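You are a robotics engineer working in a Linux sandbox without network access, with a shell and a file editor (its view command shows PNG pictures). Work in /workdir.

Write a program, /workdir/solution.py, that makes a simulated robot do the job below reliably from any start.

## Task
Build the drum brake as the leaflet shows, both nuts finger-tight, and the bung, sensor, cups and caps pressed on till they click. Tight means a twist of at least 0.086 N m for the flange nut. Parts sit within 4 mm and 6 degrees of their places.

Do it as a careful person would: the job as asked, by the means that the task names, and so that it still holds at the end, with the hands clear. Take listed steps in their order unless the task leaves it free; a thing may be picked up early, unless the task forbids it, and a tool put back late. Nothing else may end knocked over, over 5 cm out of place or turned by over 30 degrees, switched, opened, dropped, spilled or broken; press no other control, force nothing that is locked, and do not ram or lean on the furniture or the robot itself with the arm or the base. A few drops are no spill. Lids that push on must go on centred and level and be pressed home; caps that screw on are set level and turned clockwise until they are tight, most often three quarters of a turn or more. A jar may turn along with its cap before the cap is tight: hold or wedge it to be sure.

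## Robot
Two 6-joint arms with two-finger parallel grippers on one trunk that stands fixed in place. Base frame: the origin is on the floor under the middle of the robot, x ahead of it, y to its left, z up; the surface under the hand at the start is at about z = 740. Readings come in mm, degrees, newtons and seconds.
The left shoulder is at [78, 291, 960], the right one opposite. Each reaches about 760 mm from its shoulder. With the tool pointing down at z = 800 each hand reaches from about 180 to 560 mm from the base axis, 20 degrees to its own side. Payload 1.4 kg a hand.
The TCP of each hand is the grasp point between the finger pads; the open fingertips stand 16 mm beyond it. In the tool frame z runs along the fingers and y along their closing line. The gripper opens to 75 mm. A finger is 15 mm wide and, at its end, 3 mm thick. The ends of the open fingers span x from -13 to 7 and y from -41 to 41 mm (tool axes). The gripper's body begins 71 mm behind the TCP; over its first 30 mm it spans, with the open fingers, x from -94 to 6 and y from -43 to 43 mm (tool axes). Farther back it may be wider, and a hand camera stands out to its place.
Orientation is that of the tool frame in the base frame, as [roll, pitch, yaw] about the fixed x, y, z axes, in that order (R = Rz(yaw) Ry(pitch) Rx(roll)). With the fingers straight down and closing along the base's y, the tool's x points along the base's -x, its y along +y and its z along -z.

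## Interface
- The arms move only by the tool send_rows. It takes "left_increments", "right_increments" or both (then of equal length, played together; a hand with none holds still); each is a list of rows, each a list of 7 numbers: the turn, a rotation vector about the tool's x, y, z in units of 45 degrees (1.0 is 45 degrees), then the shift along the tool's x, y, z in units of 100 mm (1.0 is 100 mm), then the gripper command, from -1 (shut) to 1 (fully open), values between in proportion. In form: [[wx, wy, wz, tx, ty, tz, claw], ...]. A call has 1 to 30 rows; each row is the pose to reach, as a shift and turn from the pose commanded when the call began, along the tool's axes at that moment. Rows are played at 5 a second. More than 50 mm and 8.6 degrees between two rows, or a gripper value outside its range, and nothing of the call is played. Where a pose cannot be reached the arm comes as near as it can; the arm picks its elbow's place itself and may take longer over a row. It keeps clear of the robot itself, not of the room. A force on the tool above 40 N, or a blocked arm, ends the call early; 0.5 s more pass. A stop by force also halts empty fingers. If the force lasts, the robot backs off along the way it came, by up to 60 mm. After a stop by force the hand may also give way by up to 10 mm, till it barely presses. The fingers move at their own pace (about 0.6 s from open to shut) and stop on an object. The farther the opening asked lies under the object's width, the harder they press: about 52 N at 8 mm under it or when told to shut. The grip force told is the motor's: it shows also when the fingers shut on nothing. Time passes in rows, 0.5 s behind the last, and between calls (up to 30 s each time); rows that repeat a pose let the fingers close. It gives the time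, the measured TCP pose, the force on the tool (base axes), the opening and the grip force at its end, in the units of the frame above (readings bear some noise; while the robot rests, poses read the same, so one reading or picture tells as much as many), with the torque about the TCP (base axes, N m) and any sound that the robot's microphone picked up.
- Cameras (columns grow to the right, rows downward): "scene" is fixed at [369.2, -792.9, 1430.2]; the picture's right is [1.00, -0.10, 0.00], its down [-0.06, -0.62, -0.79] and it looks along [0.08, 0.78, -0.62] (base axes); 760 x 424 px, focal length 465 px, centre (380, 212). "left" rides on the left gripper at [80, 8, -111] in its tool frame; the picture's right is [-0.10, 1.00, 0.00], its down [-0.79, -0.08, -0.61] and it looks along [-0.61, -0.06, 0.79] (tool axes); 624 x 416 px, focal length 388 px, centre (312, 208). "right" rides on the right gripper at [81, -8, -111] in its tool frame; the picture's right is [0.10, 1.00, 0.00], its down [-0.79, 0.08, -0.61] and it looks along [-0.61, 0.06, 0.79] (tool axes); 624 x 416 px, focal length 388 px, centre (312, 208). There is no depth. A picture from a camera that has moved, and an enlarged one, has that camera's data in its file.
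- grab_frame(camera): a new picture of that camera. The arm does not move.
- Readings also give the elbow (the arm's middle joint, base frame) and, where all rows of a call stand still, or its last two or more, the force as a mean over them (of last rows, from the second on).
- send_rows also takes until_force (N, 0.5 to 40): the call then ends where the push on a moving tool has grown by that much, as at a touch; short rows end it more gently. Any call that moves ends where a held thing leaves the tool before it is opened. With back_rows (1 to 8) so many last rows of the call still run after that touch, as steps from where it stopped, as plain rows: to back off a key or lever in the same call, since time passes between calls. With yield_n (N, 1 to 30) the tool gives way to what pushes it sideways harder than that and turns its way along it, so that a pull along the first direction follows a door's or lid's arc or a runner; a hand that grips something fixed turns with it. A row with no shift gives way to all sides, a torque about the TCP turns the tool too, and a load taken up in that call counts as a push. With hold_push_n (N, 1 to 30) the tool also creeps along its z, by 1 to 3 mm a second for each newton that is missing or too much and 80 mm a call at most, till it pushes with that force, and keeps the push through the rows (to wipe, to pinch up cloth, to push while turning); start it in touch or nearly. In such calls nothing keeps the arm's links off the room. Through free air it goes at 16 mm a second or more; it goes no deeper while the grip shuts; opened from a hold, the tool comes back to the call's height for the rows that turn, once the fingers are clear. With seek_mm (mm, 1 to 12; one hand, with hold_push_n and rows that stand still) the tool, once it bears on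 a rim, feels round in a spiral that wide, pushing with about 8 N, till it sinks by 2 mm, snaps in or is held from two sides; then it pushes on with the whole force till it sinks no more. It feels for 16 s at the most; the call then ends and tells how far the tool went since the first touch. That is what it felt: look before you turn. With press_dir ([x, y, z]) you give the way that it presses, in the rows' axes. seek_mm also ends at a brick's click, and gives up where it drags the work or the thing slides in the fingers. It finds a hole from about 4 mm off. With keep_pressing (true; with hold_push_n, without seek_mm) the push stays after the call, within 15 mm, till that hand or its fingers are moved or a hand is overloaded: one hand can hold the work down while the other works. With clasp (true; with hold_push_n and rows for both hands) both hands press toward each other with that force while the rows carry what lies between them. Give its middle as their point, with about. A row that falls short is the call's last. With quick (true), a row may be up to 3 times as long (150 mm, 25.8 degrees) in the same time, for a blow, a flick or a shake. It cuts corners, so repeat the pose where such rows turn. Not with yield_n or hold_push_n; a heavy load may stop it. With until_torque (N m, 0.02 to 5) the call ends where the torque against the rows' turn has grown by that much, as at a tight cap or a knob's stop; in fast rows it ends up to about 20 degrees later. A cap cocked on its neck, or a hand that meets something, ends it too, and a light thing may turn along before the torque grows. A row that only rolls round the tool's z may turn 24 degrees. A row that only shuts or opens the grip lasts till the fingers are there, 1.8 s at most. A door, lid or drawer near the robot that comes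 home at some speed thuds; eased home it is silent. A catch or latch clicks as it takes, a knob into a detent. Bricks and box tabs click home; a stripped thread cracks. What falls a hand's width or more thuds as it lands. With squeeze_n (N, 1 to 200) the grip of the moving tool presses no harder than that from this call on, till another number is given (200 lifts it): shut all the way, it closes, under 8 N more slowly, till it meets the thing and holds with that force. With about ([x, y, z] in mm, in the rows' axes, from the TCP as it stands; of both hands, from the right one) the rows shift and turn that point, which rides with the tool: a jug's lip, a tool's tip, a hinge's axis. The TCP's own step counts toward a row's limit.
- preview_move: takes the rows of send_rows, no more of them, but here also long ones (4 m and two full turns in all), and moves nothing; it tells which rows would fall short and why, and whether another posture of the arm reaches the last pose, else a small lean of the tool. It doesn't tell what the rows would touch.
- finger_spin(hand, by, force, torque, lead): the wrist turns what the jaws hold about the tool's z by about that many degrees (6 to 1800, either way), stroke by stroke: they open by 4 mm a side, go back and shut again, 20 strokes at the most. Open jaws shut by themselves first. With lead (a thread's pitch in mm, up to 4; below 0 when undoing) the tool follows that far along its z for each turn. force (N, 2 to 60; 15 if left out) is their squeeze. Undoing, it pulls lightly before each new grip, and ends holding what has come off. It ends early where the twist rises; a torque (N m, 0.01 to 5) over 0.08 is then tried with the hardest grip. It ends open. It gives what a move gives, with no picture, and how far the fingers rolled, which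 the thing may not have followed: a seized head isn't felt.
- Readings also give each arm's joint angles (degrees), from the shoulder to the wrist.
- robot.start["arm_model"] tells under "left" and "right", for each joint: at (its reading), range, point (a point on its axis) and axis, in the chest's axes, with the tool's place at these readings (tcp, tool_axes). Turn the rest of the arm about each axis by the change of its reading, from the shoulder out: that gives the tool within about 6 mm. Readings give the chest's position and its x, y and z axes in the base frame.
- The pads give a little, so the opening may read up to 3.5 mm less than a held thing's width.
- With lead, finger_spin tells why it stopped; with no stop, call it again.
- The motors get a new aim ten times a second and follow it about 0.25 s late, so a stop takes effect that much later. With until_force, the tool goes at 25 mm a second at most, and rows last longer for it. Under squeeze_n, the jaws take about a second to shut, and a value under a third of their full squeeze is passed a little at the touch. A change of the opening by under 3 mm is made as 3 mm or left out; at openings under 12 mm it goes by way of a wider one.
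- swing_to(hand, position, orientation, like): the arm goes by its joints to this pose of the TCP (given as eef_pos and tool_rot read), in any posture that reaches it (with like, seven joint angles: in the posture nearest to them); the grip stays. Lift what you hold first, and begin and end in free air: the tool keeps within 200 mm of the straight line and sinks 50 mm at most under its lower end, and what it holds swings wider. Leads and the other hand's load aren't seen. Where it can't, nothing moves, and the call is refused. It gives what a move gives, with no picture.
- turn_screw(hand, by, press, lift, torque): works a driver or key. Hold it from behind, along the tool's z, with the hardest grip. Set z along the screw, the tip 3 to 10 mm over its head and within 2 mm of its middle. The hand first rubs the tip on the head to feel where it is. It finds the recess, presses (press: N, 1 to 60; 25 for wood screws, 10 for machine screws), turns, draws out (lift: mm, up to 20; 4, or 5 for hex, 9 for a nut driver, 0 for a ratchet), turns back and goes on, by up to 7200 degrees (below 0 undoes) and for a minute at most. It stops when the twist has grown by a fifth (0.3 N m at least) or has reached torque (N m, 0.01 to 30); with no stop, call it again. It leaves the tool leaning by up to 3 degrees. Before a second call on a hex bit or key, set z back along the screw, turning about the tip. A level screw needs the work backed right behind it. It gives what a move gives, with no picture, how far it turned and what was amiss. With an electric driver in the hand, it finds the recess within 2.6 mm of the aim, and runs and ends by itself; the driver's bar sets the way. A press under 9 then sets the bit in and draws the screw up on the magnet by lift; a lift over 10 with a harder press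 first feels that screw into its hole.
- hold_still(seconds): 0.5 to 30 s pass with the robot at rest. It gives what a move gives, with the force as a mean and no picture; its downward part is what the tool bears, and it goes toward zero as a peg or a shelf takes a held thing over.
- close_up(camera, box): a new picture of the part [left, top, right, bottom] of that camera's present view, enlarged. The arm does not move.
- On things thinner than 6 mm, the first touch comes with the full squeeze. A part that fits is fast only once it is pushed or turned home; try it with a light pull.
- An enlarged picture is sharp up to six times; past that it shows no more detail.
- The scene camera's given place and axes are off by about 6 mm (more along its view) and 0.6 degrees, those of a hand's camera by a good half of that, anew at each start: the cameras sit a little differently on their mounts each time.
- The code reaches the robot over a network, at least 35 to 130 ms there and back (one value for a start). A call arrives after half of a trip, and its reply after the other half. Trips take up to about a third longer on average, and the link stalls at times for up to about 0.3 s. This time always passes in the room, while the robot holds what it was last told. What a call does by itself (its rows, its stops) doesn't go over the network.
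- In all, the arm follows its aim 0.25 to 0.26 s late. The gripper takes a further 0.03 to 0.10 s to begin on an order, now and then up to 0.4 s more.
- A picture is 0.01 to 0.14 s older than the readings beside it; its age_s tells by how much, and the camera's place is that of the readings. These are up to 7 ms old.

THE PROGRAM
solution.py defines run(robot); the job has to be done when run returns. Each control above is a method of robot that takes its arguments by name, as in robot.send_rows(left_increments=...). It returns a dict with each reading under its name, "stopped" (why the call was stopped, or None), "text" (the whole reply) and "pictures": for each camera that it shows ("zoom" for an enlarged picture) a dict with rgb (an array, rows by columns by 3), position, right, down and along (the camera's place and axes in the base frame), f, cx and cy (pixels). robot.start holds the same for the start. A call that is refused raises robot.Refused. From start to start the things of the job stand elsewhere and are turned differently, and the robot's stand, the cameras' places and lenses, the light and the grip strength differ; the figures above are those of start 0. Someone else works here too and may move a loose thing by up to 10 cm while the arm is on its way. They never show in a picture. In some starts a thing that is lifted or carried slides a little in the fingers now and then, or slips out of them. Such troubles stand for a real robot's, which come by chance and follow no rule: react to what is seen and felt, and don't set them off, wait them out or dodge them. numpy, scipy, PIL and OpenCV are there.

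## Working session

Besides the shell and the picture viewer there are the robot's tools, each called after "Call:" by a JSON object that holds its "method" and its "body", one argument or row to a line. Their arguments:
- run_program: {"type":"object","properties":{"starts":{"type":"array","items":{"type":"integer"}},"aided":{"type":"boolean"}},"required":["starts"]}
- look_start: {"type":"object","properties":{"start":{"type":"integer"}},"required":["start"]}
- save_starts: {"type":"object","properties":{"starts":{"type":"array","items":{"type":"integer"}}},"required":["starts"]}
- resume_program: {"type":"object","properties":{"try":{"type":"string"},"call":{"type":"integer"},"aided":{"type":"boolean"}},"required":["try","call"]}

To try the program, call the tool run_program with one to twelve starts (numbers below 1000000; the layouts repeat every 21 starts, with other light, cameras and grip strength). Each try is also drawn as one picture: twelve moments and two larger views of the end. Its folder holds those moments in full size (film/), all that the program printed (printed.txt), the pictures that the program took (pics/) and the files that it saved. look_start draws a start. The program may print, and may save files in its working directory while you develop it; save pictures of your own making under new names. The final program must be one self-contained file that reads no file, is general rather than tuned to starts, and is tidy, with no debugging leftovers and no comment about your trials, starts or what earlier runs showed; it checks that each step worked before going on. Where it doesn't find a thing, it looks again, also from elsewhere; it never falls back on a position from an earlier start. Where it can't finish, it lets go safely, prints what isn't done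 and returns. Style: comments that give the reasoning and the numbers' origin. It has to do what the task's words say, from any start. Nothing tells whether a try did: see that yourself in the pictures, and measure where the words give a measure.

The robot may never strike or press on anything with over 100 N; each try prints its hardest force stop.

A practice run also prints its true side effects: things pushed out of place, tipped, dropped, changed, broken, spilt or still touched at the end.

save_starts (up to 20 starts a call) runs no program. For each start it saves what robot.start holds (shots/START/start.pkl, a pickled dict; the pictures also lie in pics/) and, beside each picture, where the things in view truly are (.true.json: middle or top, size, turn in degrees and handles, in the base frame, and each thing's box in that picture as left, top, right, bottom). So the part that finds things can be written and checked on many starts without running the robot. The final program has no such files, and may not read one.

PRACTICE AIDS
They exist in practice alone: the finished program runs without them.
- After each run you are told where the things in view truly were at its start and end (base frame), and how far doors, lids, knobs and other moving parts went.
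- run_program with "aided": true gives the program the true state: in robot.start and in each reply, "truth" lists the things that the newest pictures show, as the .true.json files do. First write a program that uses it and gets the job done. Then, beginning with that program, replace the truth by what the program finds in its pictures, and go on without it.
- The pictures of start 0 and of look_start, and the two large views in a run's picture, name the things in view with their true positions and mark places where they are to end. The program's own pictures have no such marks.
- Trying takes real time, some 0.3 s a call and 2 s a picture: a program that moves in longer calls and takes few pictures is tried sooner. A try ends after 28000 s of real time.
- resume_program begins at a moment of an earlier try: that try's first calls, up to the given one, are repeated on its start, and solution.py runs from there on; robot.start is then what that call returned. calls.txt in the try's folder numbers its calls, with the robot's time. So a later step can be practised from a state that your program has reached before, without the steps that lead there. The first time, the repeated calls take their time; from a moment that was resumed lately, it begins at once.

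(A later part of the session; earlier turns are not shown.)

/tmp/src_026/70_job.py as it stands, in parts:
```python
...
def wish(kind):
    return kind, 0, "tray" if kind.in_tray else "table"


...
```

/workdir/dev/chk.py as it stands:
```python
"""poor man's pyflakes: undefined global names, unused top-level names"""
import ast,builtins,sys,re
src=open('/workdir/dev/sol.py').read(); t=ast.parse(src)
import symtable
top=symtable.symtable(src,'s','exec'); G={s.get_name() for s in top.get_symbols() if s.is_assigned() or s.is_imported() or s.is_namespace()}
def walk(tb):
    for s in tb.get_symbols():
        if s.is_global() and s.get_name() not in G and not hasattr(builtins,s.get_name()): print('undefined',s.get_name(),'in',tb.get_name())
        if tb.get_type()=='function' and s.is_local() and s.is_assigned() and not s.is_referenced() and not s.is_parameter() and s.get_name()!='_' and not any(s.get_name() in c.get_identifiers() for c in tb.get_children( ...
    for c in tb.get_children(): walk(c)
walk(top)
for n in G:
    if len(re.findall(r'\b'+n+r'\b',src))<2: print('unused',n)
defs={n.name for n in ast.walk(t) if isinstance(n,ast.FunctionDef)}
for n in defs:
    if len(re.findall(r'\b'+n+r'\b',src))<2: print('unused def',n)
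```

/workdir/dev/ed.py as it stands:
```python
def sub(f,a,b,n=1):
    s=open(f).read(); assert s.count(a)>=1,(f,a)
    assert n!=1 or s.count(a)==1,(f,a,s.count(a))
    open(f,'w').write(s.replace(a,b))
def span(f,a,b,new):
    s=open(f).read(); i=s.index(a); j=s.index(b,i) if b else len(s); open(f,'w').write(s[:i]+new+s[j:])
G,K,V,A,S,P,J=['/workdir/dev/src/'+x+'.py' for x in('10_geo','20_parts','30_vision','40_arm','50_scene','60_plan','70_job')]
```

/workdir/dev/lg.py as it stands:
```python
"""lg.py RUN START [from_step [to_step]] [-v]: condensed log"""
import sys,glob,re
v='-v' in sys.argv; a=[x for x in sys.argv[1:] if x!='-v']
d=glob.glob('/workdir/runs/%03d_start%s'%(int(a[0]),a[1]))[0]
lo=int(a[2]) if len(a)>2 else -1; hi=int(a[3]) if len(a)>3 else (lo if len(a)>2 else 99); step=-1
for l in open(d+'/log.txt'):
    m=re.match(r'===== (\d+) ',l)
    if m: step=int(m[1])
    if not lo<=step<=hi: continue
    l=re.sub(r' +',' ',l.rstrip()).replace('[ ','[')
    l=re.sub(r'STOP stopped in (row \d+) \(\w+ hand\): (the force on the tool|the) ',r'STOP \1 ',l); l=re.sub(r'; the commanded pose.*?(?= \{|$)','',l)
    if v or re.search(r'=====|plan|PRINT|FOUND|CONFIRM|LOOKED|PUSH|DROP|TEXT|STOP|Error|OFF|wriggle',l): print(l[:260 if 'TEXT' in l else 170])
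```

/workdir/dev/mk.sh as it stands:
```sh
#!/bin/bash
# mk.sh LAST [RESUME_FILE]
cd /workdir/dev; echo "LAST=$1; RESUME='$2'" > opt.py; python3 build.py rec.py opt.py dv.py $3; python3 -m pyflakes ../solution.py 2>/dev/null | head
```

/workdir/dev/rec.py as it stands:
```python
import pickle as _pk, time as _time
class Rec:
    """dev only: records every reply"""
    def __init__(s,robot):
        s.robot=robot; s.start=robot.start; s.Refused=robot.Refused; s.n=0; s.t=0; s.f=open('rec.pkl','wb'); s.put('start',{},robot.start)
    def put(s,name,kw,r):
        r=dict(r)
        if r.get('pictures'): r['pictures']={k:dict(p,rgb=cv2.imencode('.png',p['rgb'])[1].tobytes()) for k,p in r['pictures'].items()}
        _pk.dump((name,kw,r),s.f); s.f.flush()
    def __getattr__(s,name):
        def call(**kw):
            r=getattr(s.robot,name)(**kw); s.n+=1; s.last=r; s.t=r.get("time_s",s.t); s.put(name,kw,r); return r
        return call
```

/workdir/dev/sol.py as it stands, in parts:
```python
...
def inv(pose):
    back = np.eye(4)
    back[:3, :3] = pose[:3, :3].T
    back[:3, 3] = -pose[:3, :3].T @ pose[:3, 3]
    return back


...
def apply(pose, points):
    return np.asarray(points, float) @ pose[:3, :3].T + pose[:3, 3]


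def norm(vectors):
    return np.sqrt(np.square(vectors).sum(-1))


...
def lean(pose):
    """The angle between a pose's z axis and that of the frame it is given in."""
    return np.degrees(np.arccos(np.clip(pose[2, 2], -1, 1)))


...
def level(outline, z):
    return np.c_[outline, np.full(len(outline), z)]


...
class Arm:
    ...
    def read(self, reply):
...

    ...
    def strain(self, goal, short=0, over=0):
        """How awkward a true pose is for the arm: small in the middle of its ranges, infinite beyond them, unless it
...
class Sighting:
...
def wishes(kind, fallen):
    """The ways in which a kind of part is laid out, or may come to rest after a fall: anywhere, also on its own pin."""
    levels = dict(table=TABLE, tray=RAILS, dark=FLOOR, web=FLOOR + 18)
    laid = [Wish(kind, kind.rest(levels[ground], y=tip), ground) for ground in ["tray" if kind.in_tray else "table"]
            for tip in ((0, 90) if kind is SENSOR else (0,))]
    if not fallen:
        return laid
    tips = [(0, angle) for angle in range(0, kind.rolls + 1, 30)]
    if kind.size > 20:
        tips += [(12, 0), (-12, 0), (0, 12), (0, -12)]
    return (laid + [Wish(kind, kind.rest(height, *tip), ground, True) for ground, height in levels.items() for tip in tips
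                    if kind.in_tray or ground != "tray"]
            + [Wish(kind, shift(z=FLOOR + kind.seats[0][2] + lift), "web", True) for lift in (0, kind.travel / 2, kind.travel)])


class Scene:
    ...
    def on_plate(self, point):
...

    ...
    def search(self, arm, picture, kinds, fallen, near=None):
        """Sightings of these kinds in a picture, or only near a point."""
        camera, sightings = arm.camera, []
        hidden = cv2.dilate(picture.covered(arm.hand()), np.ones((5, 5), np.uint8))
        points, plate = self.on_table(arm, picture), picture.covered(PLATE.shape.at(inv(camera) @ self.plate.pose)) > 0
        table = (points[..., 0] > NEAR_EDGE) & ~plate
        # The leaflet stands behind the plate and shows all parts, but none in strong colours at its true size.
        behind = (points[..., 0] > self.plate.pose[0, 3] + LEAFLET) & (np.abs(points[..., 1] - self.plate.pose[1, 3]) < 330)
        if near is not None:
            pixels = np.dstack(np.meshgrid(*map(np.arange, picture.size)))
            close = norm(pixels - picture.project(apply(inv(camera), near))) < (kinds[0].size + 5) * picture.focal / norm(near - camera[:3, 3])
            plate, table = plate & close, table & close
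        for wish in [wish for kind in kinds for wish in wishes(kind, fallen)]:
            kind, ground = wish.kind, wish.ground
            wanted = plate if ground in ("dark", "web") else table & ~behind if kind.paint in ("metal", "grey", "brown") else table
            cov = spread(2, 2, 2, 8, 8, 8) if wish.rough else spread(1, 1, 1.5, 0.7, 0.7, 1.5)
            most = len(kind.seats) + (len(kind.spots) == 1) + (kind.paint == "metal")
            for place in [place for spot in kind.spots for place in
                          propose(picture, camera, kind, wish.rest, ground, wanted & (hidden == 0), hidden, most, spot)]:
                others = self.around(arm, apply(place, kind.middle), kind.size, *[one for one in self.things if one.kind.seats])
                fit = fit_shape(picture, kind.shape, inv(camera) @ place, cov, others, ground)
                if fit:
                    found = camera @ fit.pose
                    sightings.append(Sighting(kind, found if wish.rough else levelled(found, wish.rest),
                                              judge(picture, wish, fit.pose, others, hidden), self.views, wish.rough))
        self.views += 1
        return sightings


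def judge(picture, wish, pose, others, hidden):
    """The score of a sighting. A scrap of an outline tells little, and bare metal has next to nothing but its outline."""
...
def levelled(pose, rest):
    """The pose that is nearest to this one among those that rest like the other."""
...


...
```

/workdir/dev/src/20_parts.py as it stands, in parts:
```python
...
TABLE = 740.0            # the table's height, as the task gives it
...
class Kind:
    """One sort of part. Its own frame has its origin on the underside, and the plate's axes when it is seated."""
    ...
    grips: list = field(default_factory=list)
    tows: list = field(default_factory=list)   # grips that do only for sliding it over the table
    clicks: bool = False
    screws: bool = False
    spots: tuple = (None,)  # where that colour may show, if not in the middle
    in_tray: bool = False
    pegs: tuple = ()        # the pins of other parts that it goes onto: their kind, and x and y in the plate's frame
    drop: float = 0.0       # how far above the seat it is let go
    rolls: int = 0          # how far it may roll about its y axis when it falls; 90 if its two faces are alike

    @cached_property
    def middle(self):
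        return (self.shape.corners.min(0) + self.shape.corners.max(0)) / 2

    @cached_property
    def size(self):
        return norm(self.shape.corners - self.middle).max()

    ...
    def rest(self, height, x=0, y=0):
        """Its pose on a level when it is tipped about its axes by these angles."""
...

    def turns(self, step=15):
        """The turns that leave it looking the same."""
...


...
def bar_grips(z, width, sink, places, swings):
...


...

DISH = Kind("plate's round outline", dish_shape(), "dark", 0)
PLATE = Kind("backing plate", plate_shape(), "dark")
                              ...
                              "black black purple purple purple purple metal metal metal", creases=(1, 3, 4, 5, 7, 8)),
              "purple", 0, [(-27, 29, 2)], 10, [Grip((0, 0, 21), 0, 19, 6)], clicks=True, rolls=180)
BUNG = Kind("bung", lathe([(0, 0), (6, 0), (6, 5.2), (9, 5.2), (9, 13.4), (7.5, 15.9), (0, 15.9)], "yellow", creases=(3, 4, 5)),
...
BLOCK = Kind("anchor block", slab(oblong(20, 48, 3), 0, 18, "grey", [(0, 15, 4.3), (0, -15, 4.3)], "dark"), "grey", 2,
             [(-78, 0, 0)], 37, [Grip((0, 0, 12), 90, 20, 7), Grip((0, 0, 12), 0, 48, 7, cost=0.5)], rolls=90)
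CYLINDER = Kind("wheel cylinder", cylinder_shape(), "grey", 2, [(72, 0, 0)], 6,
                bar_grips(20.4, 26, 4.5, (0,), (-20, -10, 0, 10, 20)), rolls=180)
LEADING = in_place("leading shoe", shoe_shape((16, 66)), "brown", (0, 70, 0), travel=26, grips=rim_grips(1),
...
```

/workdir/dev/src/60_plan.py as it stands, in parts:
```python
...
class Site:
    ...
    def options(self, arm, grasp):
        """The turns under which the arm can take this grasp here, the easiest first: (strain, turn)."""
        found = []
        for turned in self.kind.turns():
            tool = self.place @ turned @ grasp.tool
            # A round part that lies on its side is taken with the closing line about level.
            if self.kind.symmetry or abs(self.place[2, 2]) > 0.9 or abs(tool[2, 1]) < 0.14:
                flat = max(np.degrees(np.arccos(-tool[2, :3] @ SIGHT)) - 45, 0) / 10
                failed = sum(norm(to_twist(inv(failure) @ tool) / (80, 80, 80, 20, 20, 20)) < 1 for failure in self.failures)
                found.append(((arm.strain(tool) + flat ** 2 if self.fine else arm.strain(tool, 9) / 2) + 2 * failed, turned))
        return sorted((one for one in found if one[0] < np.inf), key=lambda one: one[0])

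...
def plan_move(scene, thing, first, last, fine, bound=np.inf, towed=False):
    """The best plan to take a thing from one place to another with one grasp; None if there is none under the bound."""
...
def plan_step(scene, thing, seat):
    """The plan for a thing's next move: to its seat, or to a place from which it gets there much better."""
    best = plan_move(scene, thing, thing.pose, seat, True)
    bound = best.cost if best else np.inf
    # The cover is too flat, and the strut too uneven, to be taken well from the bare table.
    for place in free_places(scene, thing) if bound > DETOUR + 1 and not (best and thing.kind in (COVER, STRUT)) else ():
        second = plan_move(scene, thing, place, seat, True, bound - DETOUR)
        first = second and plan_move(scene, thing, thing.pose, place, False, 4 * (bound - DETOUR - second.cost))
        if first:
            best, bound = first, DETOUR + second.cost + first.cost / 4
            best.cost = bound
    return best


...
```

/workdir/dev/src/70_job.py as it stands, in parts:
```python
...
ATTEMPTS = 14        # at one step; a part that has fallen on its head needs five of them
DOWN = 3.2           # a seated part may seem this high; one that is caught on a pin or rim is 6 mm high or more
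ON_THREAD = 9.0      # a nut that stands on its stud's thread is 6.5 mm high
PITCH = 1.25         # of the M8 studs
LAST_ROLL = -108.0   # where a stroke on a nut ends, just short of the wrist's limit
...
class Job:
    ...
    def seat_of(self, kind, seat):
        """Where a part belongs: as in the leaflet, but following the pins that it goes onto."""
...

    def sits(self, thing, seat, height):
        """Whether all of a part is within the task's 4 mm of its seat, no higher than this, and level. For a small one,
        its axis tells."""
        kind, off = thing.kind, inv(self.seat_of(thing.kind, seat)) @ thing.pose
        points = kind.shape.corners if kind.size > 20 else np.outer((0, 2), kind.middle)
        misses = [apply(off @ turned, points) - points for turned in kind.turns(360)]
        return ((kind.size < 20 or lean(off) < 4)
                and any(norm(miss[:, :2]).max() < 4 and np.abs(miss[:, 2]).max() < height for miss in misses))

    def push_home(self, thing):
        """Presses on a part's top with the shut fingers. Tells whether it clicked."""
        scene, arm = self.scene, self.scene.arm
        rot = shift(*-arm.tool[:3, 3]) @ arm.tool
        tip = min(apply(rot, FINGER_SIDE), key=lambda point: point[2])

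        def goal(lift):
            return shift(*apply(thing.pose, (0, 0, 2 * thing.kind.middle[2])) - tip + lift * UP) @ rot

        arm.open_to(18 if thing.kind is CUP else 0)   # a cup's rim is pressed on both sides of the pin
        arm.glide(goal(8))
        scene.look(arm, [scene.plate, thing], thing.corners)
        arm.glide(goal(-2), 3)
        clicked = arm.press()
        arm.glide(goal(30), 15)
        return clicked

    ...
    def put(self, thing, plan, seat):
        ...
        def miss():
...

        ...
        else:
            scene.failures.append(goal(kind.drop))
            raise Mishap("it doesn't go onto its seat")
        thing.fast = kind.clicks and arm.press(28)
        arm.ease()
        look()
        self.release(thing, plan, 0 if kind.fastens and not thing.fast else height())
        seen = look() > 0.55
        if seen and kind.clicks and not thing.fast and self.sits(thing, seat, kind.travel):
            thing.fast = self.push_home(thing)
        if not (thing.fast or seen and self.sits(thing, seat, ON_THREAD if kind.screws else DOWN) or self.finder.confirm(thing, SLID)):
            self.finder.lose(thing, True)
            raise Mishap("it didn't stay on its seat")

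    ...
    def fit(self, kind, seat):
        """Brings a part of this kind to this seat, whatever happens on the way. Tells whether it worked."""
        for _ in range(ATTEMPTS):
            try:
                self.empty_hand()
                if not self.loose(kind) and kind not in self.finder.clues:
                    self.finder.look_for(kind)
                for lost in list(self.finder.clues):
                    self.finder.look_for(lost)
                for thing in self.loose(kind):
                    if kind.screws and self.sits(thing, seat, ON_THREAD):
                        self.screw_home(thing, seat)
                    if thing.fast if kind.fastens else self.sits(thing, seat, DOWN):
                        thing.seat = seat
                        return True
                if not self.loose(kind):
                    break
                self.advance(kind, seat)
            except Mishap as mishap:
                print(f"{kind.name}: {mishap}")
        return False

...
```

```bash
cd /workdir/dev; for r in 35 36; do for d in /workdir/runs/0${r}_start*; do s=${d##*start}; python3 lg.py $r $s 3 | grep OFF | awk '{printf "%s ", $4}'; echo; done; done; python3 lg.py 36 33 6 8 -v | cut -c1-180 | head -150
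```

```text
17.5 8.4 1.2 -0.8 -0.8 -0.6 
17.0 9.4 1.0 -0.9 -0.9 -0.5 
16.8 6.9 4.7 11.3 0.6 1.3 1.3 -0.5 
18.3 8.8 5.0 14.0 -0.0 -0.7 -0.8 -0.5 
17.3 8.2 -0.4 -1.1 -1.0 -0.5 
13.2 12.5 1.5 -0.5 -0.5 -0.7 
16.1 5.2 5.0 13.4 -0.7 -0.8 -0.8 -0.5 
19.2 8.0 1.2 -1.4 -1.4 -0.6 
19.6 8.5 4.9 11.3 2.2 -0.7 -0.6 -0.5 
16.0 9.5 0.9 -1.0 -0.9 -0.6 
-28.2 -28.2 -26.3 -26.1 11.6 10.2 2.2 2.1 2.1 2.2 2.2 1.1 
20.0 4.1 5.5 15.4 0.4 0.7 0.9 -0.4 
-7.2 20.2 6.1 5.4 5.9 -0.2 -0.4 -0.4 -0.5 
16.5 9.7 1.6 -0.7 -0.8 -0.6 
19.2 6.4 0.4 -1.1 -1.1 -0.7 
===== 6 cover plate
plan cover plate [565.2 409.2 753.0] 2 0 left cost 4.4 lean 12 w22 in 0 out 0 (array([2.4, 11.8, 78.5]), array([7.1, -9.7, -53.5])) (42, 42)
275 travel r by [-226.9 -339.0 78.6] miss [1.8 -0.5 1.4] 0.5 f[0.2 -0.1 -0.9] w14.3
276 travel l by [275.1 27.5 -117.4] miss [-4.9 1.3 -1.8] 1.0 f[-1.7 -0.4 -1.0] w42.3
 see cover plat q0.71 moved [-1.1 7.3 1.9 -0.3 -0.2 1.5]
278 glide l by [3.7 10.9 -29.8] miss [1.2 0.1 3.0] 0.5 f[-3.7 -0.8 0.6] w42.3
 see cover plat q0.69
280 glide l by [-1.2 -0.4 -14.6] miss [2.5 0.5 2.7] 0.2 f[-3.0 0.0 -0.3] w42.3 {'until_force': 9.0}
281 glide l by [-2.0 -0.4 -2.5] miss [-1.3 -0.0 -3.4] 0.6 f[0.0 0.9 -0.3] w42.3
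282 glide l by [0.5 -0.0 1.7] miss [2.5 0.7 1.2] 0.6 f[-2.2 0.7 -0.4] w42.3
283 glide l by [-1.3 -0.5 -0.0] miss [-2.5 -0.7 -2.8] 0.2 f[2.9 1.3 -0.2] w42.3
284 glide l by [0.8 0.2 1.4] miss [-0.8 -0.2 -1.4] 0.0 f[3.5 1.3 -1.3] w42.3
285 glide l by [0.8 0.2 1.4] miss [2.8 0.7 2.6] 0.7 f[-0.8 0.1 -0.4] w42.3
286 send l [566.3 415.1 772.7] r78 tw0.01 f[4.2 0.2 3.6] w0.0
287 send l [569.1 415.7 772.4] r78 tw-0.02 f[3.7 1.0 2.8] w42.3
288 glide l by [-4.7 -1.2 0.2] miss [-2.1 -0.6 -0.7] 0.3 f[-1.7 0.0 0.2] w42.3
289 glide l by [2.1 0.6 9.2] miss [-0.8 0.4 0.4] 0.3 f[-5.1 -0.2 -0.4] w42.3
PRINT 289 cover plate: the fingers didn't get hold of it
290 travel l by [-53.1 -11.6 120.2] miss [-0.4 2.4 0.7] 1.0 f[-1.6 -0.3 -0.2] w42.3
 see backing pl q0.00
FOUND cover plate [552.7 414.9 754.5] 175 0 score 0.73
293 travel l by [7.9 32.9 -28.1] miss [-2.5 0.3 0.9] 1.1 f[4.0 1.2 0.8] w42.3
 see backing pl q0.00
 see cover plat q0.62 moved [-0.9 -1.0 1.0 -0.1 0.2 0.3]
 OFF [119.4 354.2 -33.0 0.1 -0.1 -7.3]
295 travel l by [16.2 -65.3 -1.0] miss [-1.1 2.0 -1.0] 0.8 f[3.7 0.2 0.8] w42.3
 see backing pl q0.00
 see cover plat q0.54 moved [-0.3 2.4 0.4 -0.1 -0.0 -0.1]
 OFF [119.8 355.6 -32.9 0.1 -0.1 -7.5]
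CONFIRM cover plate True [551.2 414.9 754.6] 176 0
LOOKED for cover plate True calls 7 cpu 12
plan cover plate [551.2 414.9 753.1] 176 0 left cost 4.9 lean 12 w68 in 0 out 0 (array([11.6, -3.5, -17.1]), array([9.9, 6.8, 34.2])) (75, 75)
297 travel l by [13.8 40.8 -57.5] miss [-1.3 0.7 0.8] 1.1 f[0.9 -0.3 0.0] w74.9
 see cover plat q0.62 moved [-0.5 -2.1 -1.8 -0.0 -0.2 -0.0]
299 glide l by [5.6 -3.2 -36.1] miss [-2.4 -0.1 1.4] 0.3 f[-0.3 0.7 0.2] w74.9
 see cover plat q0.66 moved [-0.9 -0.3 -1.4 -0.1 -0.1 0.2]
301 glide l by [1.6 -0.2 -13.8] miss [1.5 0.7 -0.2] 0.1 f[-2.5 -1.5 0.7] w74.9 {'until_force': 9.0}
302 send l [552.0 413.7 769.7] r-18 tw-0.01 f[3.3 0.6 2.5] w66.5
303 glide l by [0.0 0.0 40.0] miss [-1.7 -0.6 -2.3] 0.3 f[4.7 0.2 -0.6] w66.5 {'until_force': 20.0}
 see cover plat q0.76 moved [1.3 -0.1 -0.2 0.5 0.0 0.1]
305 travel l by [-100.1 -359.4 30.8] miss [-0.9 0.8 -6.1] 1.2 f[1.8 -1.4 -0.7] w66.5
 see backing pl q0.70
 see cover plat q0.78
 OFF [-0.7 1.2 28.1 0.6 1.0 -0.1]
307 glide l by [0.5 -1.0 -5.1] miss [-0.7 0.2 0.2] 0.2 f[1.5 -0.3 -0.7] w66.5
 see backing pl q0.72 moved [-0.4 -1.1 0.5 -0.0 -0.0 -0.1]
 see cover plat q0.71
 OFF [0.0 1.2 22.4 0.3 -0.0 0.1]
309 wriggle l by [-0.0 -1.3 -8.4] miss [1.8 0.2 5.7] 0.7 f[0.6 -2.5 5.6] w66.5
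 see backing pl q0.72
 see cover plat q0.72
 OFF [2.3 0.1 19.0 -0.1 -0.7 0.3]
311 glide l by [-2.1 -0.3 14.0] miss [-0.5 1.4 -5.1] 0.4 f[0.9 0.0 -1.3] w66.5
312 glide l by [0.5 -1.5 -4.9] miss [-0.9 0.4 3.6] 0.2 f[-1.3 0.5 0.6] w66.5
 see backing pl q0.74 moved [-0.1 -1.6 0.3 -0.1 -0.1 -0.2]
 see cover plat q0.71
 OFF [-0.6 1.7 26.3 0.2 -0.0 0.3]
314 wriggle l by [-0.3 -1.8 -12.3] miss [1.1 -0.5 -0.2] 0.0 f[-1.3 1.5 -0.1] w66.5
 see backing pl q0.70
 see cover plat q0.70
 OFF [0.4 -0.3 13.5 0.2 -0.1 0.3]
316 glide l by [-0.4 0.3 -8.0] miss [0.5 -0.6 0.2] 0.1 f[0.2 -0.6 1.1] w66.5 {'until_force': 12}
317 wriggle l by [-0.5 0.6 -4.2] miss [-0.2 -0.1 0.8] 0.3 f[1.9 -1.5 3.6] w66.5
 see backing pl q0.70
 see cover plat q0.69
 OFF [-0.1 0.1 2.3 0.4 0.1 0.2]
319 send l [449.0 53.7 806.1] r34 tw0.01 f[0.2 0.6 1.0] w66.5
 see backing pl q0.70
 see cover plat q0.69
 OFF [-0.1 0.2 2.4 0.4 0.1 0.2]
321 send l [449.2 54.1 806.2] r34 tw0.01 f[0.4 -1.0 0.4] w74.9
322 glide l by [0.0 0.0 45.0] miss [1.1 -1.0 0.8] 0.2 f[-0.3 -0.8 -1.6] w74.9
 see backing pl q0.74 moved [-0.3 -0.7 0.4 -0.1 0.0 -0.0]
 see cover plat q0.79 moved [0.2 0.0 0.0 0.2 -1.6 -0.3]
 OFF [0.0 0.2 0.0 0.6 -1.5 -0.1]
===== True [array([0.0, 0.2, 0.0, 0.6, -1.5, -0.1])]
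#### ckpt call 323 step 7 t 644.1 cpu 197 rss 282
===== 7 flange nut
plan flange nut [401.5 59.5 740.0] 1 0 left cost 2.4 lean 36 w13 in 0 out 0 (array([28.2, 23.3, 36.4]), array([34.7, -10.4, -14.6])) (33, 33) RELAY [360.0 0.0]
plan flange nut [337.3 113.2 740.0] 41 0 left cost 0.6 lean 4 w13 in 0 out 0 (array([3.9, 0.9, 13.2]), array([3.6, -1.7, -24.4])) (33, 33)
324 travel l by [-114.2 59.9 -41.5] miss [-4.0 2.5 0.0] 1.1 f[0.1 1.4 1.2] w33.6
 see flange nut q0.69 moved [-3.1 1.2 -0.3 0.0 0.0 5.7]
326 glide l by [2.6 -1.6 -34.2] miss [0.7 0.3 -0.0] 0.8 f[-0.3 0.1 0.7] w33.6
 see flange nut q0.63 moved [-0.5 -0.3 -0.2 0.0 0.0 1.2]
328 glide l by [-0.9 -0.5 -0.2] miss [-0.1 -0.3 -0.6] 0.3 f[-0.2 0.7 0.7] w33.6
329 glide l by [-0.1 0.2 -11.8] miss [1.5 -1.2 1.1] 0.1 f[-1.3 0.7 0.4] w33.6 {'until_force': 9.0}
330 glide l by [-1.2 0.9 -1.3] miss [0.8 -0.7 0.7] 0.0 f[0.2 -1.1 1.3] w33.6
331 glide l by [-0.7 0.6 -0.6] miss [0.0 0.2 -0.4] 0.1 f[-0.1 -0.2 0.4] w33.6
332 send l [335.4 114.1 762.8] r19 tw0.01 f[0.9 -1.4 1.2] w11.9
333 glide l by [0.0 0.0 40.0] miss [1.6 -0.2 -2.7] 0.1 f[0.3 0.4 -2.5] w11.9 {'until_force': 20.0}
 see flange nut q0.62 moved [0.4 -0.3 -0.2 -0.2 0.8 -0.0]
335 travel l by [112.9 -45.2 44.4] miss [-0.1 -1.9 -0.5] 0.3 f[-2.9 1.7 -0.7] w11.9
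 see backing pl q0.73 moved [-0.4 -0.8 -0.2 -0.1 0.1 -0.1]
 see flange nut q0.73
 OFF [-0.1 -1.1 31.9 -0.0 1.2 -15.6]
337 glide l by [-0.6 0.9 -11.9] miss [-0.7 3.6 -2.8] 0.9 f[2.4 -2.1 0.1] w11.9
 see backing pl q0.57 moved [-0.8 -1.7 0.1 -0.2 0.1 -0.1]
 see flange nut q0.63
 OFF [0.1 5.1 17.0 0.7 0.3 0.2]
339 wriggle l by [0.2 -5.1 -6.0] miss [0.1 -1.0 3.1] 0.7 f[0.5 1.0 0.5] w11.9
 see backing pl q0.61
 see flange nut q0.63
 OFF [0.3 -1.1 14.0 0.4 -0.2 -0.2]
341 glide l by [-0.3 1.1 16.0] miss [-0.6 -0.1 -3.6] 0.4 f[0.4 0.0 -1.0] w11.9
342 glide l by [0.7 0.1 -6.5] miss [0.2 -0.7 3.8] 0.3 f[-0.2 -1.0 0.5] w11.9
 see backing pl q0.64 moved [-0.3 -1.1 -0.1 -0.1 0.0 -0.1]
 see flange nut q0.64
 OFF [0.6 0.0 23.9 0.4 -0.3 -0.1]
344 wriggle l by [-0.8 0.3 -12.9] miss [0.8 -1.0 0.8] 0.3 f[0.7 -0.8 0.9] w11.9
 see backing pl q0.61
 see flange nut q0.61
 OFF [0.8 -0.6 11.9 0.1 -0.4 -0.2]
346 glide l by [-0.9 0.6 -3.4] miss [0.5 -0.6 -0.1] 0.1 f[-0.4 -0.4 0.3] w11.9 {'until_force': 12}
347 wriggle l by [-0.6 0.6 -3.9] miss [0.0 -0.5 0.7] 0.5 f[2.1 -2.3 7.0] w11.9
 see backing pl q0.57 moved [-0.7 0.8 -1.4 0.1 0.2 0.0]
 see flange nut q0.65
 OFF [0.8 -1.4 6.2 -0.3 -0.9 -0.1]
349 send l [450.2 67.3 820.1] r-25 tw-0.01 f[-0.8 -0.9 -0.3] w11.9
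 see backing pl q0.63 moved [0.3 -0.1 0.8 -0.0 -0.1 -0.0]
 see flange nut q0.67
 OFF [0.5 -1.1 7.0 -0.2 -0.7 -0.1]
351 send l [449.4 68.2 819.4] r-25 tw0.04 f[-0.5 0.9 0.8] w32.9
352 glide l by [0.0 0.0 45.0] miss [0.1 0.2 -2.4] 0.6 f[0.5 0.4 -1.3] w32.9
 see backing pl q0.64 moved [-0.7 -1.7 0.7 -0.2 0.0 -0.2]
 see flange nut q0.67 moved [-0.2 0.9 -0.2 0.8 -0.4 0.0]
 OFF [0.4 -0.3 6.8 0.6 -1.0 -0.1]
354 travel l by [-0.7 -1.0 -22.2] miss [-1.6 -0.1 -2.5] 0.8 f[1.2 -1.5 0.2] w23.1
 see backing pl q0.64 moved [-0.2 1.6 -1.1 0.3 0.0 0.0]
 see flange nut q0.71 moved [-0.3 0.4 0.9 -0.6 0.5 -0.1]
 OFF [0.1 0.1 7.7 0.1 -0.5 -0.2]
356 glide l by [1.4 1.3 -17.5] miss [0.1 -0.9 1.1] 0.3 f[-0.7 -0.6 1.1] w23.1 {'until_force': 9.0}
357 send l [449.0 68.5 819.7] r67 tw-0.01 f[2.3 -1.3 2.1] w13.6
358 send l [451.1 70.3 819.4] r-103 tw0.03 f[1.3 -2.2 4.2] w13.6 {'quick': True, 'until_torque': 0.13}
359 send l [450.2 71.1 817.7] r-102 tw0.01 f[1.2 -0.2 0.8] w23.4
360 send l [448.3 68.6 816.4] r66 tw0.00 f[2.9 -1.5 -0.1] w23.4 {'quick': True}
361 send l [449.1 68.7 816.0] r66 tw0.00 f[-0.6 0.2 0.4] w15.0
362 send l [450.3 69.3 817.4] r-103 tw0.00 f[2.1 -3.2 -1.0] w12.2 {'quick': True, 'until_torque': 0.13}
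363 send l [450.0 69.8 817.6] r-103 tw0.03 f[2.8 -1.7 -0.1] w23.1
364 send l [448.4 69.4 817.3] r66 tw-0.03 f[3.1 -0.9 -0.7] w23.1 {'quick': True}
 see backing pl q0.65 moved [0.2 0.2 0.9 0.0 -0.1 0.0]
 see flange nut q0.69 moved [0.1 -0.3 -0.0 -0.3 0.2 26.7]
 OFF [0.2 0.0 6.4 -0.2 -0.5 -22.1]
366 send l [449.4 68.7 816.7] r66 tw0.05 f[1.4 -1.2 -1.3] w12.2
367 send l [450.8 70.0 816.8] r-103 tw0.02 f[2.1 -2.5 0.2] w12.2 {'quick': True, 'until_torque': 0.13}
368 send l [450.3 70.4 817.0] r-103 tw0.01 f[-0.1 -0.8 -1.4] w23.1
369 send l [447.6 68.4 818.2] r66 tw-0.00 f[2.5 -0.9 -0.2] w23.1 {'quick': True}
370 send l [447.9 68.1 817.4] r67 tw0.01 f[-3.9 1.1 0.2] w12.2
371 send l [451.1 69.9 818.1] r-102 tw0.01 f[2.3 -2.2 -0.1] w11.9 {'quick': True, 'until_torque': 0.13}
372 send l [451.0 69.6 818.3] r-103 tw0.01 f[2.3 -2.1 -0.2] w23.1
373 send l [450.3 69.2 818.5] r66 tw-0.05 f[2.8 -2.6 -0.5] w23.1 {'quick': True}
```

```bash
cd /workdir/dev; python3 lg.py 36 33 7 8 -v | cut -c1-150 | grep -v "see backing" | tail -n +62 | head -130
```

```text
372 send l [451.0 69.6 818.3] r-103 tw0.01 f[2.3 -2.1 -0.2] w23.1
373 send l [450.3 69.2 818.5] r66 tw-0.05 f[2.8 -2.6 -0.5] w23.1 {'quick': True}
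 see flange nut q0.69 moved [0.1 -0.2 0.1 -0.2 0.1 -9.2]
 OFF [0.3 -0.2 5.3 -0.4 -0.7 -20.3]
375 send l [449.7 69.2 818.2] r66 tw0.00 f[3.3 -1.3 0.7] w11.9
376 send l [449.9 69.3 818.2] r-102 tw0.07 f[2.0 -3.0 0.7] w11.9 {'quick': True, 'until_torque': 0.13}
377 send l [448.9 70.6 816.2] r-103 tw-0.02 f[1.8 -1.1 0.1] w23.1
378 send l [448.3 70.1 816.4] r66 tw-0.00 f[0.8 -0.8 -0.6] w23.1 {'quick': True}
379 send l [450.0 69.3 818.2] r66 tw-0.00 f[-2.5 1.2 0.0] w11.9
380 send l [449.5 69.0 817.6] r-102 tw0.01 f[1.6 -2.4 1.4] w11.9 {'quick': True, 'until_torque': 0.13}
381 send l [450.2 68.4 818.4] r-102 tw-0.00 f[-1.6 1.3 0.5] w23.1
382 send l [448.6 67.9 816.7] r66 tw-0.01 f[2.4 -2.0 0.2] w23.1 {'quick': True}
 see flange nut q0.69 moved [-0.1 -0.1 0.1 -0.2 -0.2 -13.6]
 OFF [0.3 -0.2 4.2 -0.4 -1.0 -22.5]
384 send l [448.9 68.4 817.3] r66 tw0.04 f[2.5 -2.4 0.2] w11.9
385 send l [450.9 69.6 816.4] r-102 tw0.08 f[2.3 -1.8 1.5] w11.9 {'quick': True, 'until_torque': 0.13}
386 send l [450.5 69.5 815.7] r-102 tw-0.04 f[2.0 -0.5 -0.2] w23.1
387 send l [450.5 68.2 816.4] r66 tw0.00 f[2.3 -1.4 -0.4] w23.1 {'quick': True}
388 send l [449.8 68.7 816.8] r66 tw0.04 f[1.5 -1.0 0.3] w11.9
389 send l [449.8 69.2 816.3] r-103 tw-0.03 f[2.0 -3.0 2.4] w11.9 {'quick': True, 'until_torque': 0.13}
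390 send l [450.3 68.8 817.6] r-103 tw-0.01 f[-1.7 0.8 -0.2] w23.1
391 send l [448.5 68.8 813.9] r66 tw0.02 f[3.6 -2.4 -0.1] w23.1 {'quick': True}
 see flange nut q0.68 moved [-0.0 -0.0 -0.0 -0.2 0.2 -11.2]
 OFF [0.3 -0.3 3.0 -0.6 -1.0 -22.3]
393 send l [448.6 68.6 813.4] r66 tw-0.01 f[0.3 0.5 -0.6] w12.2
394 send l [450.3 69.5 814.0] r-102 tw0.03 f[2.1 -1.3 -0.1] w12.2 {'quick': True, 'until_torque': 0.13}
395 send l [450.6 70.0 816.0] r-102 tw0.01 f[-1.0 1.0 0.1] w23.1
396 send l [448.4 69.5 814.7] r66 tw-0.01 f[3.2 -0.9 -1.5] w23.1 {'quick': True}
397 send l [448.9 68.7 813.9] r66 tw-0.01 f[3.8 -2.1 0.2] w11.9
398 send l [450.5 69.5 814.1] r-103 tw-0.02 f[1.5 -2.0 0.4] w11.9 {'quick': True, 'until_torque': 0.13}
399 send l [451.3 68.6 816.1] r-103 tw0.02 f[-1.7 1.0 0.4] w23.1
400 send l [449.1 68.2 815.2] r66 tw0.04 f[-0.3 -0.3 -0.8] w23.1 {'quick': True}
 see flange nut q0.68 moved [0.0 -0.0 -0.0 -0.1 0.2 -11.3]
 OFF [0.3 -0.3 1.7 -0.8 -0.9 -22.0]
402 send l [448.9 68.4 814.6] r66 tw-0.03 f[0.3 -0.3 -0.2] w11.9
403 send l [450.7 69.6 814.2] r-102 tw-0.01 f[-0.1 -1.5 0.3] w11.9 {'quick': True, 'until_torque': 0.13}
404 send l [451.0 69.1 814.9] r-102 tw-0.00 f[-1.0 -0.4 -0.9] w23.1
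405 send l [448.5 67.5 813.3] r66 tw-0.02 f[1.7 -0.9 -0.5] w23.1 {'quick': True}
406 send l [447.9 67.9 812.2] r67 tw0.04 f[-4.6 1.9 -0.8] w12.2
407 send l [450.8 69.1 812.7] r-102 tw0.09 f[1.6 -1.6 -0.5] w12.2 {'quick': False, 'until_torque': 0.13}
408 send l [450.4 69.3 812.1] r-102 tw0.00 f[2.0 -1.5 -0.9] w23.1
409 send l [448.0 67.7 812.4] r66 tw-0.01 f[3.0 -1.3 -0.9] w23.1 {'quick': True}
 see flange nut q0.70 moved [-0.0 -0.1 -0.1 -0.0 0.3 -10.5]
 OFF [0.3 -0.3 0.4 -1.1 -0.7 -20.9]
411 send l [448.4 68.0 814.1] r66 tw0.13 f[-3.1 2.3 -0.8] w12.2
412 send l [448.5 68.3 814.1] r64 tw0.14 f[-4.8 2.1 0.0] w11.9
413 send l [448.9 69.2 814.1] r60 tw0.13 f[-3.8 0.8 0.1] w11.9
414 send l [449.6 69.9 813.9] r56 tw0.14 f[-3.9 0.3 -0.3] w11.9
415 send l [449.5 69.9 814.1] r53 tw0.19 f[-4.2 1.3 0.1] w11.9
416 send l [448.9 69.3 814.1] r46 tw-0.10 f[4.0 -2.6 3.2] w11.9 STOP row 3 torque grew by the amount asked {'quick': False, 'until_torque': 0.13}
417 send l [448.2 68.8 813.8] r45 tw0.28 f[-4.9 1.6 0.2] w11.9
418 send l [447.5 69.9 812.3] r43 tw0.02 f[-0.3 0.8 -0.7] w23.1
 see flange nut q0.73 moved [-0.2 0.1 0.2 0.1 0.2 3.9]
 OFF [0.2 -0.2 0.3 -1.2 -0.2 14.6]
420 glide l by [0.0 0.0 30.0] miss [0.9 -1.1 -1.3] 0.2 f[-0.1 0.4 -0.3] w23.1
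===== True [array([0.2, -0.2, 0.3, -1.2, -0.2, 14.6])]
#### ckpt call 420 step 8 t 815.2 cpu 210 rss 282
===== 8 flange nut
plan flange nut [401.5 59.5 740.0] 1 0 left cost 2.5 lean 40 w13 in 0 out 0 (array([31.3, 26.3, 36.2]), array([38.5, -11.7, -14.3])) (33, 33) RELAY [3
421 travel l by [-68.3 -9.0 -37.0] miss [0.5 1.1 -0.1] 0.8 f[-0.8 -0.4 0.5] w32.9
 see flange nut q0.63 moved [1.0 3.9 0.9 0.0 -0.1 4.4]
423 glide l by [14.8 2.4 -27.9] miss [-0.8 0.2 1.1] 0.7 f[-1.4 1.5 0.7] w32.9
 see flange nut q0.63 moved [-2.2 -1.5 0.6 -0.1 -0.1 0.0]
425 glide l by [-1.4 -1.7 -12.9] miss [-0.0 0.2 -1.6] 0.7 f[-0.9 0.2 1.0] w32.9 {'until_force': 9.0}
426 glide l by [0.0 -0.2 0.9] miss [0.5 -0.4 -0.5] 0.1 f[-0.2 0.8 -0.7] w32.9
427 send l [393.5 62.0 762.6] r40 tw0.03 f[1.0 0.4 -0.1] w11.9
428 glide l by [0.0 0.0 40.0] miss [-1.3 0.8 1.0] 0.3 f[-0.6 0.5 -1.3] w11.9 {'until_force': 20.0}
 see flange nut q0.77 moved [-1.5 0.0 0.3 0.1 -0.1 -0.5]
430 travel l by [-34.7 -58.7 -21.5] miss [1.6 -0.0 2.0] 1.0 f[-1.0 -0.1 1.2] w11.9
 see flange nut q0.80
 OFF [-89.3 -32.1 -27.3 0.7 -0.5 -1.7]
432 glide l by [-2.6 -1.5 -16.1] miss [-1.1 -0.4 0.3] 0.3 f[0.3 0.8 0.9] w11.9
433 glide l by [1.1 0.4 -16.3] miss [1.3 -3.7 11.0] 0.9 f[-0.1 -0.7 -0.3] w11.9 STOP row 4 changed by as much as was asked {'until_force': 6}
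434 send l [357.4 1.8 762.2] r-14 tw0.04 f[-1.2 0.2 -0.9] w32.9
435 glide l by [0.0 0.0 45.0] miss [0.7 -1.0 -0.8] 0.4 f[0.4 0.5 -1.1] w32.9
 see flange nut q0.63 moved [0.1 -0.7 0.9 -0.0 -0.0 -2.0]
plan flange nut [361.0 -4.2 740.1] -2 0 left cost 0.6 lean 8 w13 in 0 out 0 (array([7.6, -2.2, -16.0]), array([7.4, -3.1, -22.0])) (33, 33)
437 travel l by [1.6 -2.2 4.9] miss [-1.2 2.3 -0.5] 0.5 f[-0.7 0.2 0.2] w32.9
 see flange nut q0.66 moved [-0.8 2.3 -0.5 0.2 0.0 0.3]
439 glide l by [1.8 -2.8 -33.8] miss [-0.8 -0.1 0.9] 0.4 f[-0.6 0.6 1.0] w32.9
 see flange nut q0.62 moved [-0.8 0.1 -0.5 0.1 0.1 0.1]
441 glide l by [0.1 0.1 -13.7] miss [0.5 -0.7 0.1] 0.1 f[-0.6 0.8 1.4] w32.9 {'until_force': 9.0}
442 send l [359.0 -1.5 761.5] r-16 tw-0.05 f[1.9 -1.9 -0.3] w11.9
443 glide l by [0.0 0.0 40.0] miss [0.4 -0.3 -2.2] 0.2 f[0.1 0.0 -1.5] w11.9 {'until_force': 20.0}
 see flange nut q0.66 moved [-0.1 -0.2 -1.2 -0.3 0.1 0.2]
445 travel l by [90.2 42.1 44.6] miss [-1.2 -0.4 -3.7] 0.4 f[-2.3 1.9 -0.7] w11.9
 see flange nut q0.72
 OFF [0.7 1.2 28.9 0.6 -0.4 -4.9]
447 glide l by [-0.7 -1.1 -8.9] miss [-0.7 -0.2 1.4] 0.8 f[1.1 -1.0 0.5] w11.9
 see flange nut q0.68
 OFF [-1.4 -1.6 20.8 0.0 0.3 -0.9]
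449 wriggle l by [1.3 1.6 -9.8] miss [0.5 -0.7 2.7] 0.4 f[-3.5 1.4 -0.2] w11.9
 see flange nut q0.67
 OFF [1.0 -0.8 13.7 -0.1 -0.0 -0.7]
451 glide l by [-1.0 0.8 -5.2] miss [1.1 -1.0 1.3] 0.1 f[0.5 -1.5 0.5] w11.9 {'until_force': 12}
452 wriggle l by [-1.1 1.1 -5.3] miss [0.5 -0.5 0.0] 0.8 f[-0.4 -0.2 3.4] w11.9
 see flange nut q0.70
 OFF [1.0 -2.1 5.5 -0.6 -0.6 -0.9]
 see flange nut q0.71
 OFF [1.0 -2.1 5.4 -0.5 -0.6 -0.9]
455 send l [448.6 40.3 817.3] r-23 tw0.02 f[-2.5 1.8 -0.1] w32.9
456 glide l by [0.0 0.0 45.0] miss [-1.5 0.9 -3.0] 0.3 f[0.1 0.0 -0.8] w32.9
 see flange nut q0.68 moved [-0.0 0.8 0.2 0.8 -0.4 0.2]
 OFF [1.1 -1.4 5.6 0.3 -1.0 -0.7]
458 travel l by [3.4 -2.7 -20.7] miss [-1.5 -0.1 -0.6] 0.9 f[-1.1 0.5 0.2] w23.1
 see flange nut q0.68 moved [-0.7 1.3 1.9 -0.7 0.5 -0.3]
 OFF [0.4 -0.2 7.5 -0.4 -0.5 -0.9]
460 glide l by [1.3 0.4 -17.8] miss [-2.1 0.6 -2.7] 0.6 f[2.5 -0.7 0.8] w23.1 {'until_force': 9.0}
461 send l [449.4 38.2 816.2] r67 tw-0.04 f[4.2 -2.7 0.1] w15.4
462 send l [445.2 44.1 813.2] r-103 tw0.01 f[4.6 -3.0 -9.4] w12.2 {'quick': True, 'until_torque': 0.13}
463 send l [452.2 38.8 820.3] r-103 tw-0.01 f[3.6 -2.8 -0.9] w23.1
464 send l [455.6 34.2 826.3] r66 tw-0.04 f[4.7 -2.4 5.5] w23.1 {'quick': True}
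465 send l [452.9 36.5 825.1] r66 tw0.00 f[-3.2 1.4 2.0] w0.0
PRINT 465 flange nut: the fingers have ridden up on it
466 travel l by [-2.5 2.1 14.1] miss [-2.2 0.8 -3.8] 1.0 f[3.6 -2.0 -0.2] w23.1
 see flange nut q0.68 moved [-0.2 0.1 0.1 0.5 -0.3 -20.4]
 OFF [0.3 -0.1 6.9 -0.8 -0.2 -16.2]
468 glide l by [2.2 -1.1 -16.2] miss [0.5 0.8 1.9] 0.1 f[1.3 -1.4 0.2] w23.1 {'until_force': 9.0}
469 send l [450.4 39.4 819.4] r67 tw-0.03 f[3.1 -1.3 0.6] w11.9
470 send l [449.4 39.3 818.0] r-103 tw0.03 f[2.9 -1.8 3.4] w11.9 {'quick': True, 'until_torque': 0.13}
471 send l [450.7 38.3 819.1] r-103 tw0.02 f[-2.4 0.9 0.8] w23.1
472 send l [448.9 37.7 816.3] r66 tw-0.01 f[-2.8 1.7 -0.1] w23.1 {'quick': True}
473 send l [449.1 36.9 815.4] r67 tw-0.01 f[4.0 -1.3 1.3] w13.6
474 send l [448.6 40.7 814.1] r-102 tw0.00 f[5.1 -2.6 -1.0] w13.6 {'quick': True, 'until_torque': 0.13}
475 send l [450.4 38.6 816.7] r-102 tw0.00 f[1.7 -1.8 -1.1] w23.8
476 send l [449.7 36.4 818.5] r66 tw-0.03 f[2.2 -1.5 0.4] w23.8 {'quick': True}
 see flange nut q0.69 moved [0.1 -0.0 0.2 0.4 0.1 20.3]
 OFF [0.3 -0.1 5.8 -1.1 -0.1 15.7]
478 send l [448.9 37.7 816.4] r66 tw0.01 f[3.4 -2.3 0.4] w13.3
479 send l [446.8 42.2 814.0] r-102 tw0.02 f[3.0 -1.7 -1.0] w11.9 {'quick': True, 'until_torque': 0.13}
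```

```bash
cd /workdir/dev; python3 - <<'E'
from ed import *
s=open(K).read()
s=s.replace("""    rolls: int = 0          # how far it may roll about its y axis when it falls; 90 if its two faces are alike
""","""    rolls: tuple = ()       # the turns about its y axis at which it may come to rest after a fall
    highest: float = 3.2    # how high it may seem on its seat; one that is caught on a pin or rim is mostly 6 mm high
""")
s=s.replace("bar_grips(20.4, 26, 4.5, (0,), (-20, -10, 0, 10, 20)), rolls=180)","bar_grips(20.4, 26, 4.5, (0,), (-20, -10, 0, 10, 20)), rolls=(90,), highest=0.5)")
s=s.replace("rolls=180","rolls=ROLLS").replace("rolls=90","rolls=ROLLS[:3]")
s=s.replace("DISH = Kind(","ROLLS = (30, 60, 90, 120, 150, 180)   # half of them will do for a part whose two faces are alike\nDISH = Kind(")
s=s.replace('CYLINDER = Kind(',"# Seated, it seems 0.5 mm low; with one edge of its foot on the socket's rim, it is only 2 mm higher.\nCYLINDER = Kind(")
s=s.replace("screws=True, drop=6.5, rolls=ROLLS)","screws=True, drop=6.5, rolls=ROLLS, highest=9)   # it stands 6.5 mm high on its stud's thread")
open(K,'w').write(s)
sub(S,"tips = [(0, angle) for angle in range(0, kind.rolls + 1, 30)]","tips = [(0, angle) for angle in (0, *kind.rolls)]")
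sub(S,"""                    found = camera @ fit.pose
                    sightings.append(Sighting(kind, found if wish.rough else levelled(found, wish.rest),
                                              judge(picture, wish, fit.pose, others, hidden), self.views, wish.rough))
""","""                    found = camera @ fit.pose
                    flat = levelled(found, kind.rest(TABLE) if wish.rough else wish.rest)
                    rough = wish.rough and norm(apply(found - flat, kind.shape.corners)).max() > 4
                    sightings.append(Sighting(kind, found if rough else flat, judge(picture, wish, fit.pose, others, hidden),
                                              self.views, rough))
""")
sub(P,"""    best = plan_move(scene, thing, thing.pose, seat, True)
""","""    # How far the cylinder has rolled on the plate hardly shows, but the table sets it straight.
    best = None if thing.kind is CYLINDER and scene.on_plate(thing.middle) else plan_move(scene, thing, thing.pose, seat, True)
""")
sub(J,"""DOWN = 3.2           # a seated part may seem this high; one that is caught on a pin or rim is 6 mm high or more
ON_THREAD = 9.0      # a nut that stands on its stud's thread is 6.5 mm high
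""","")
span(J,"    def sits(","    def push_home",'''    def sits(self, thing, seat, more=0.0):
        """Whether all of a part is within the task's 4 mm of its seat, down on it or but so much higher, and level. For
        a small one, its axis tells."""
        kind, off = thing.kind, inv(self.seat_of(thing.kind, seat)) @ thing.pose
        points = kind.shape.corners if kind.size > 20 else np.outer((0, 2), kind.middle)
        misses = [apply(off @ turned, points) - points for turned in kind.turns(360)]
        return (off[2, 3] < kind.highest + more and (kind.size < 20 or lean(off) < 4) and any(
            norm(miss[:, :2]).max() < 4 and np.abs(miss[:, 2]).max() < max(kind.highest, 3.2) + more for miss in misses))

''')
sub(J,"self.sits(thing, seat, kind.travel):","self.sits(thing, seat, kind.travel - 3):")
sub(J,"self.sits(thing, seat, ON_THREAD if kind.screws else DOWN)","self.sits(thing, seat)")
sub(J,"self.sits(thing, seat, ON_THREAD)","self.sits(thing, seat)")
sub(J,"self.sits(thing, seat, DOWN)","self.sits(thing, seat)")
sub(P,"""                found.append(((arm.strain(tool) + flat ** 2 if self.fine else arm.strain(tool, 9) / 2) + 2 * failed, turned))
""","""                strain = arm.strain(tool) + flat ** 2 if self.fine else arm.strain(tool, 9) / 2
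                found.append((strain + 2 * failed, turned))
""")
E
python3 chk.py | grep -v "unused local\|unused def __"; ./mk.sh 20
```

```text
2219 lines
```

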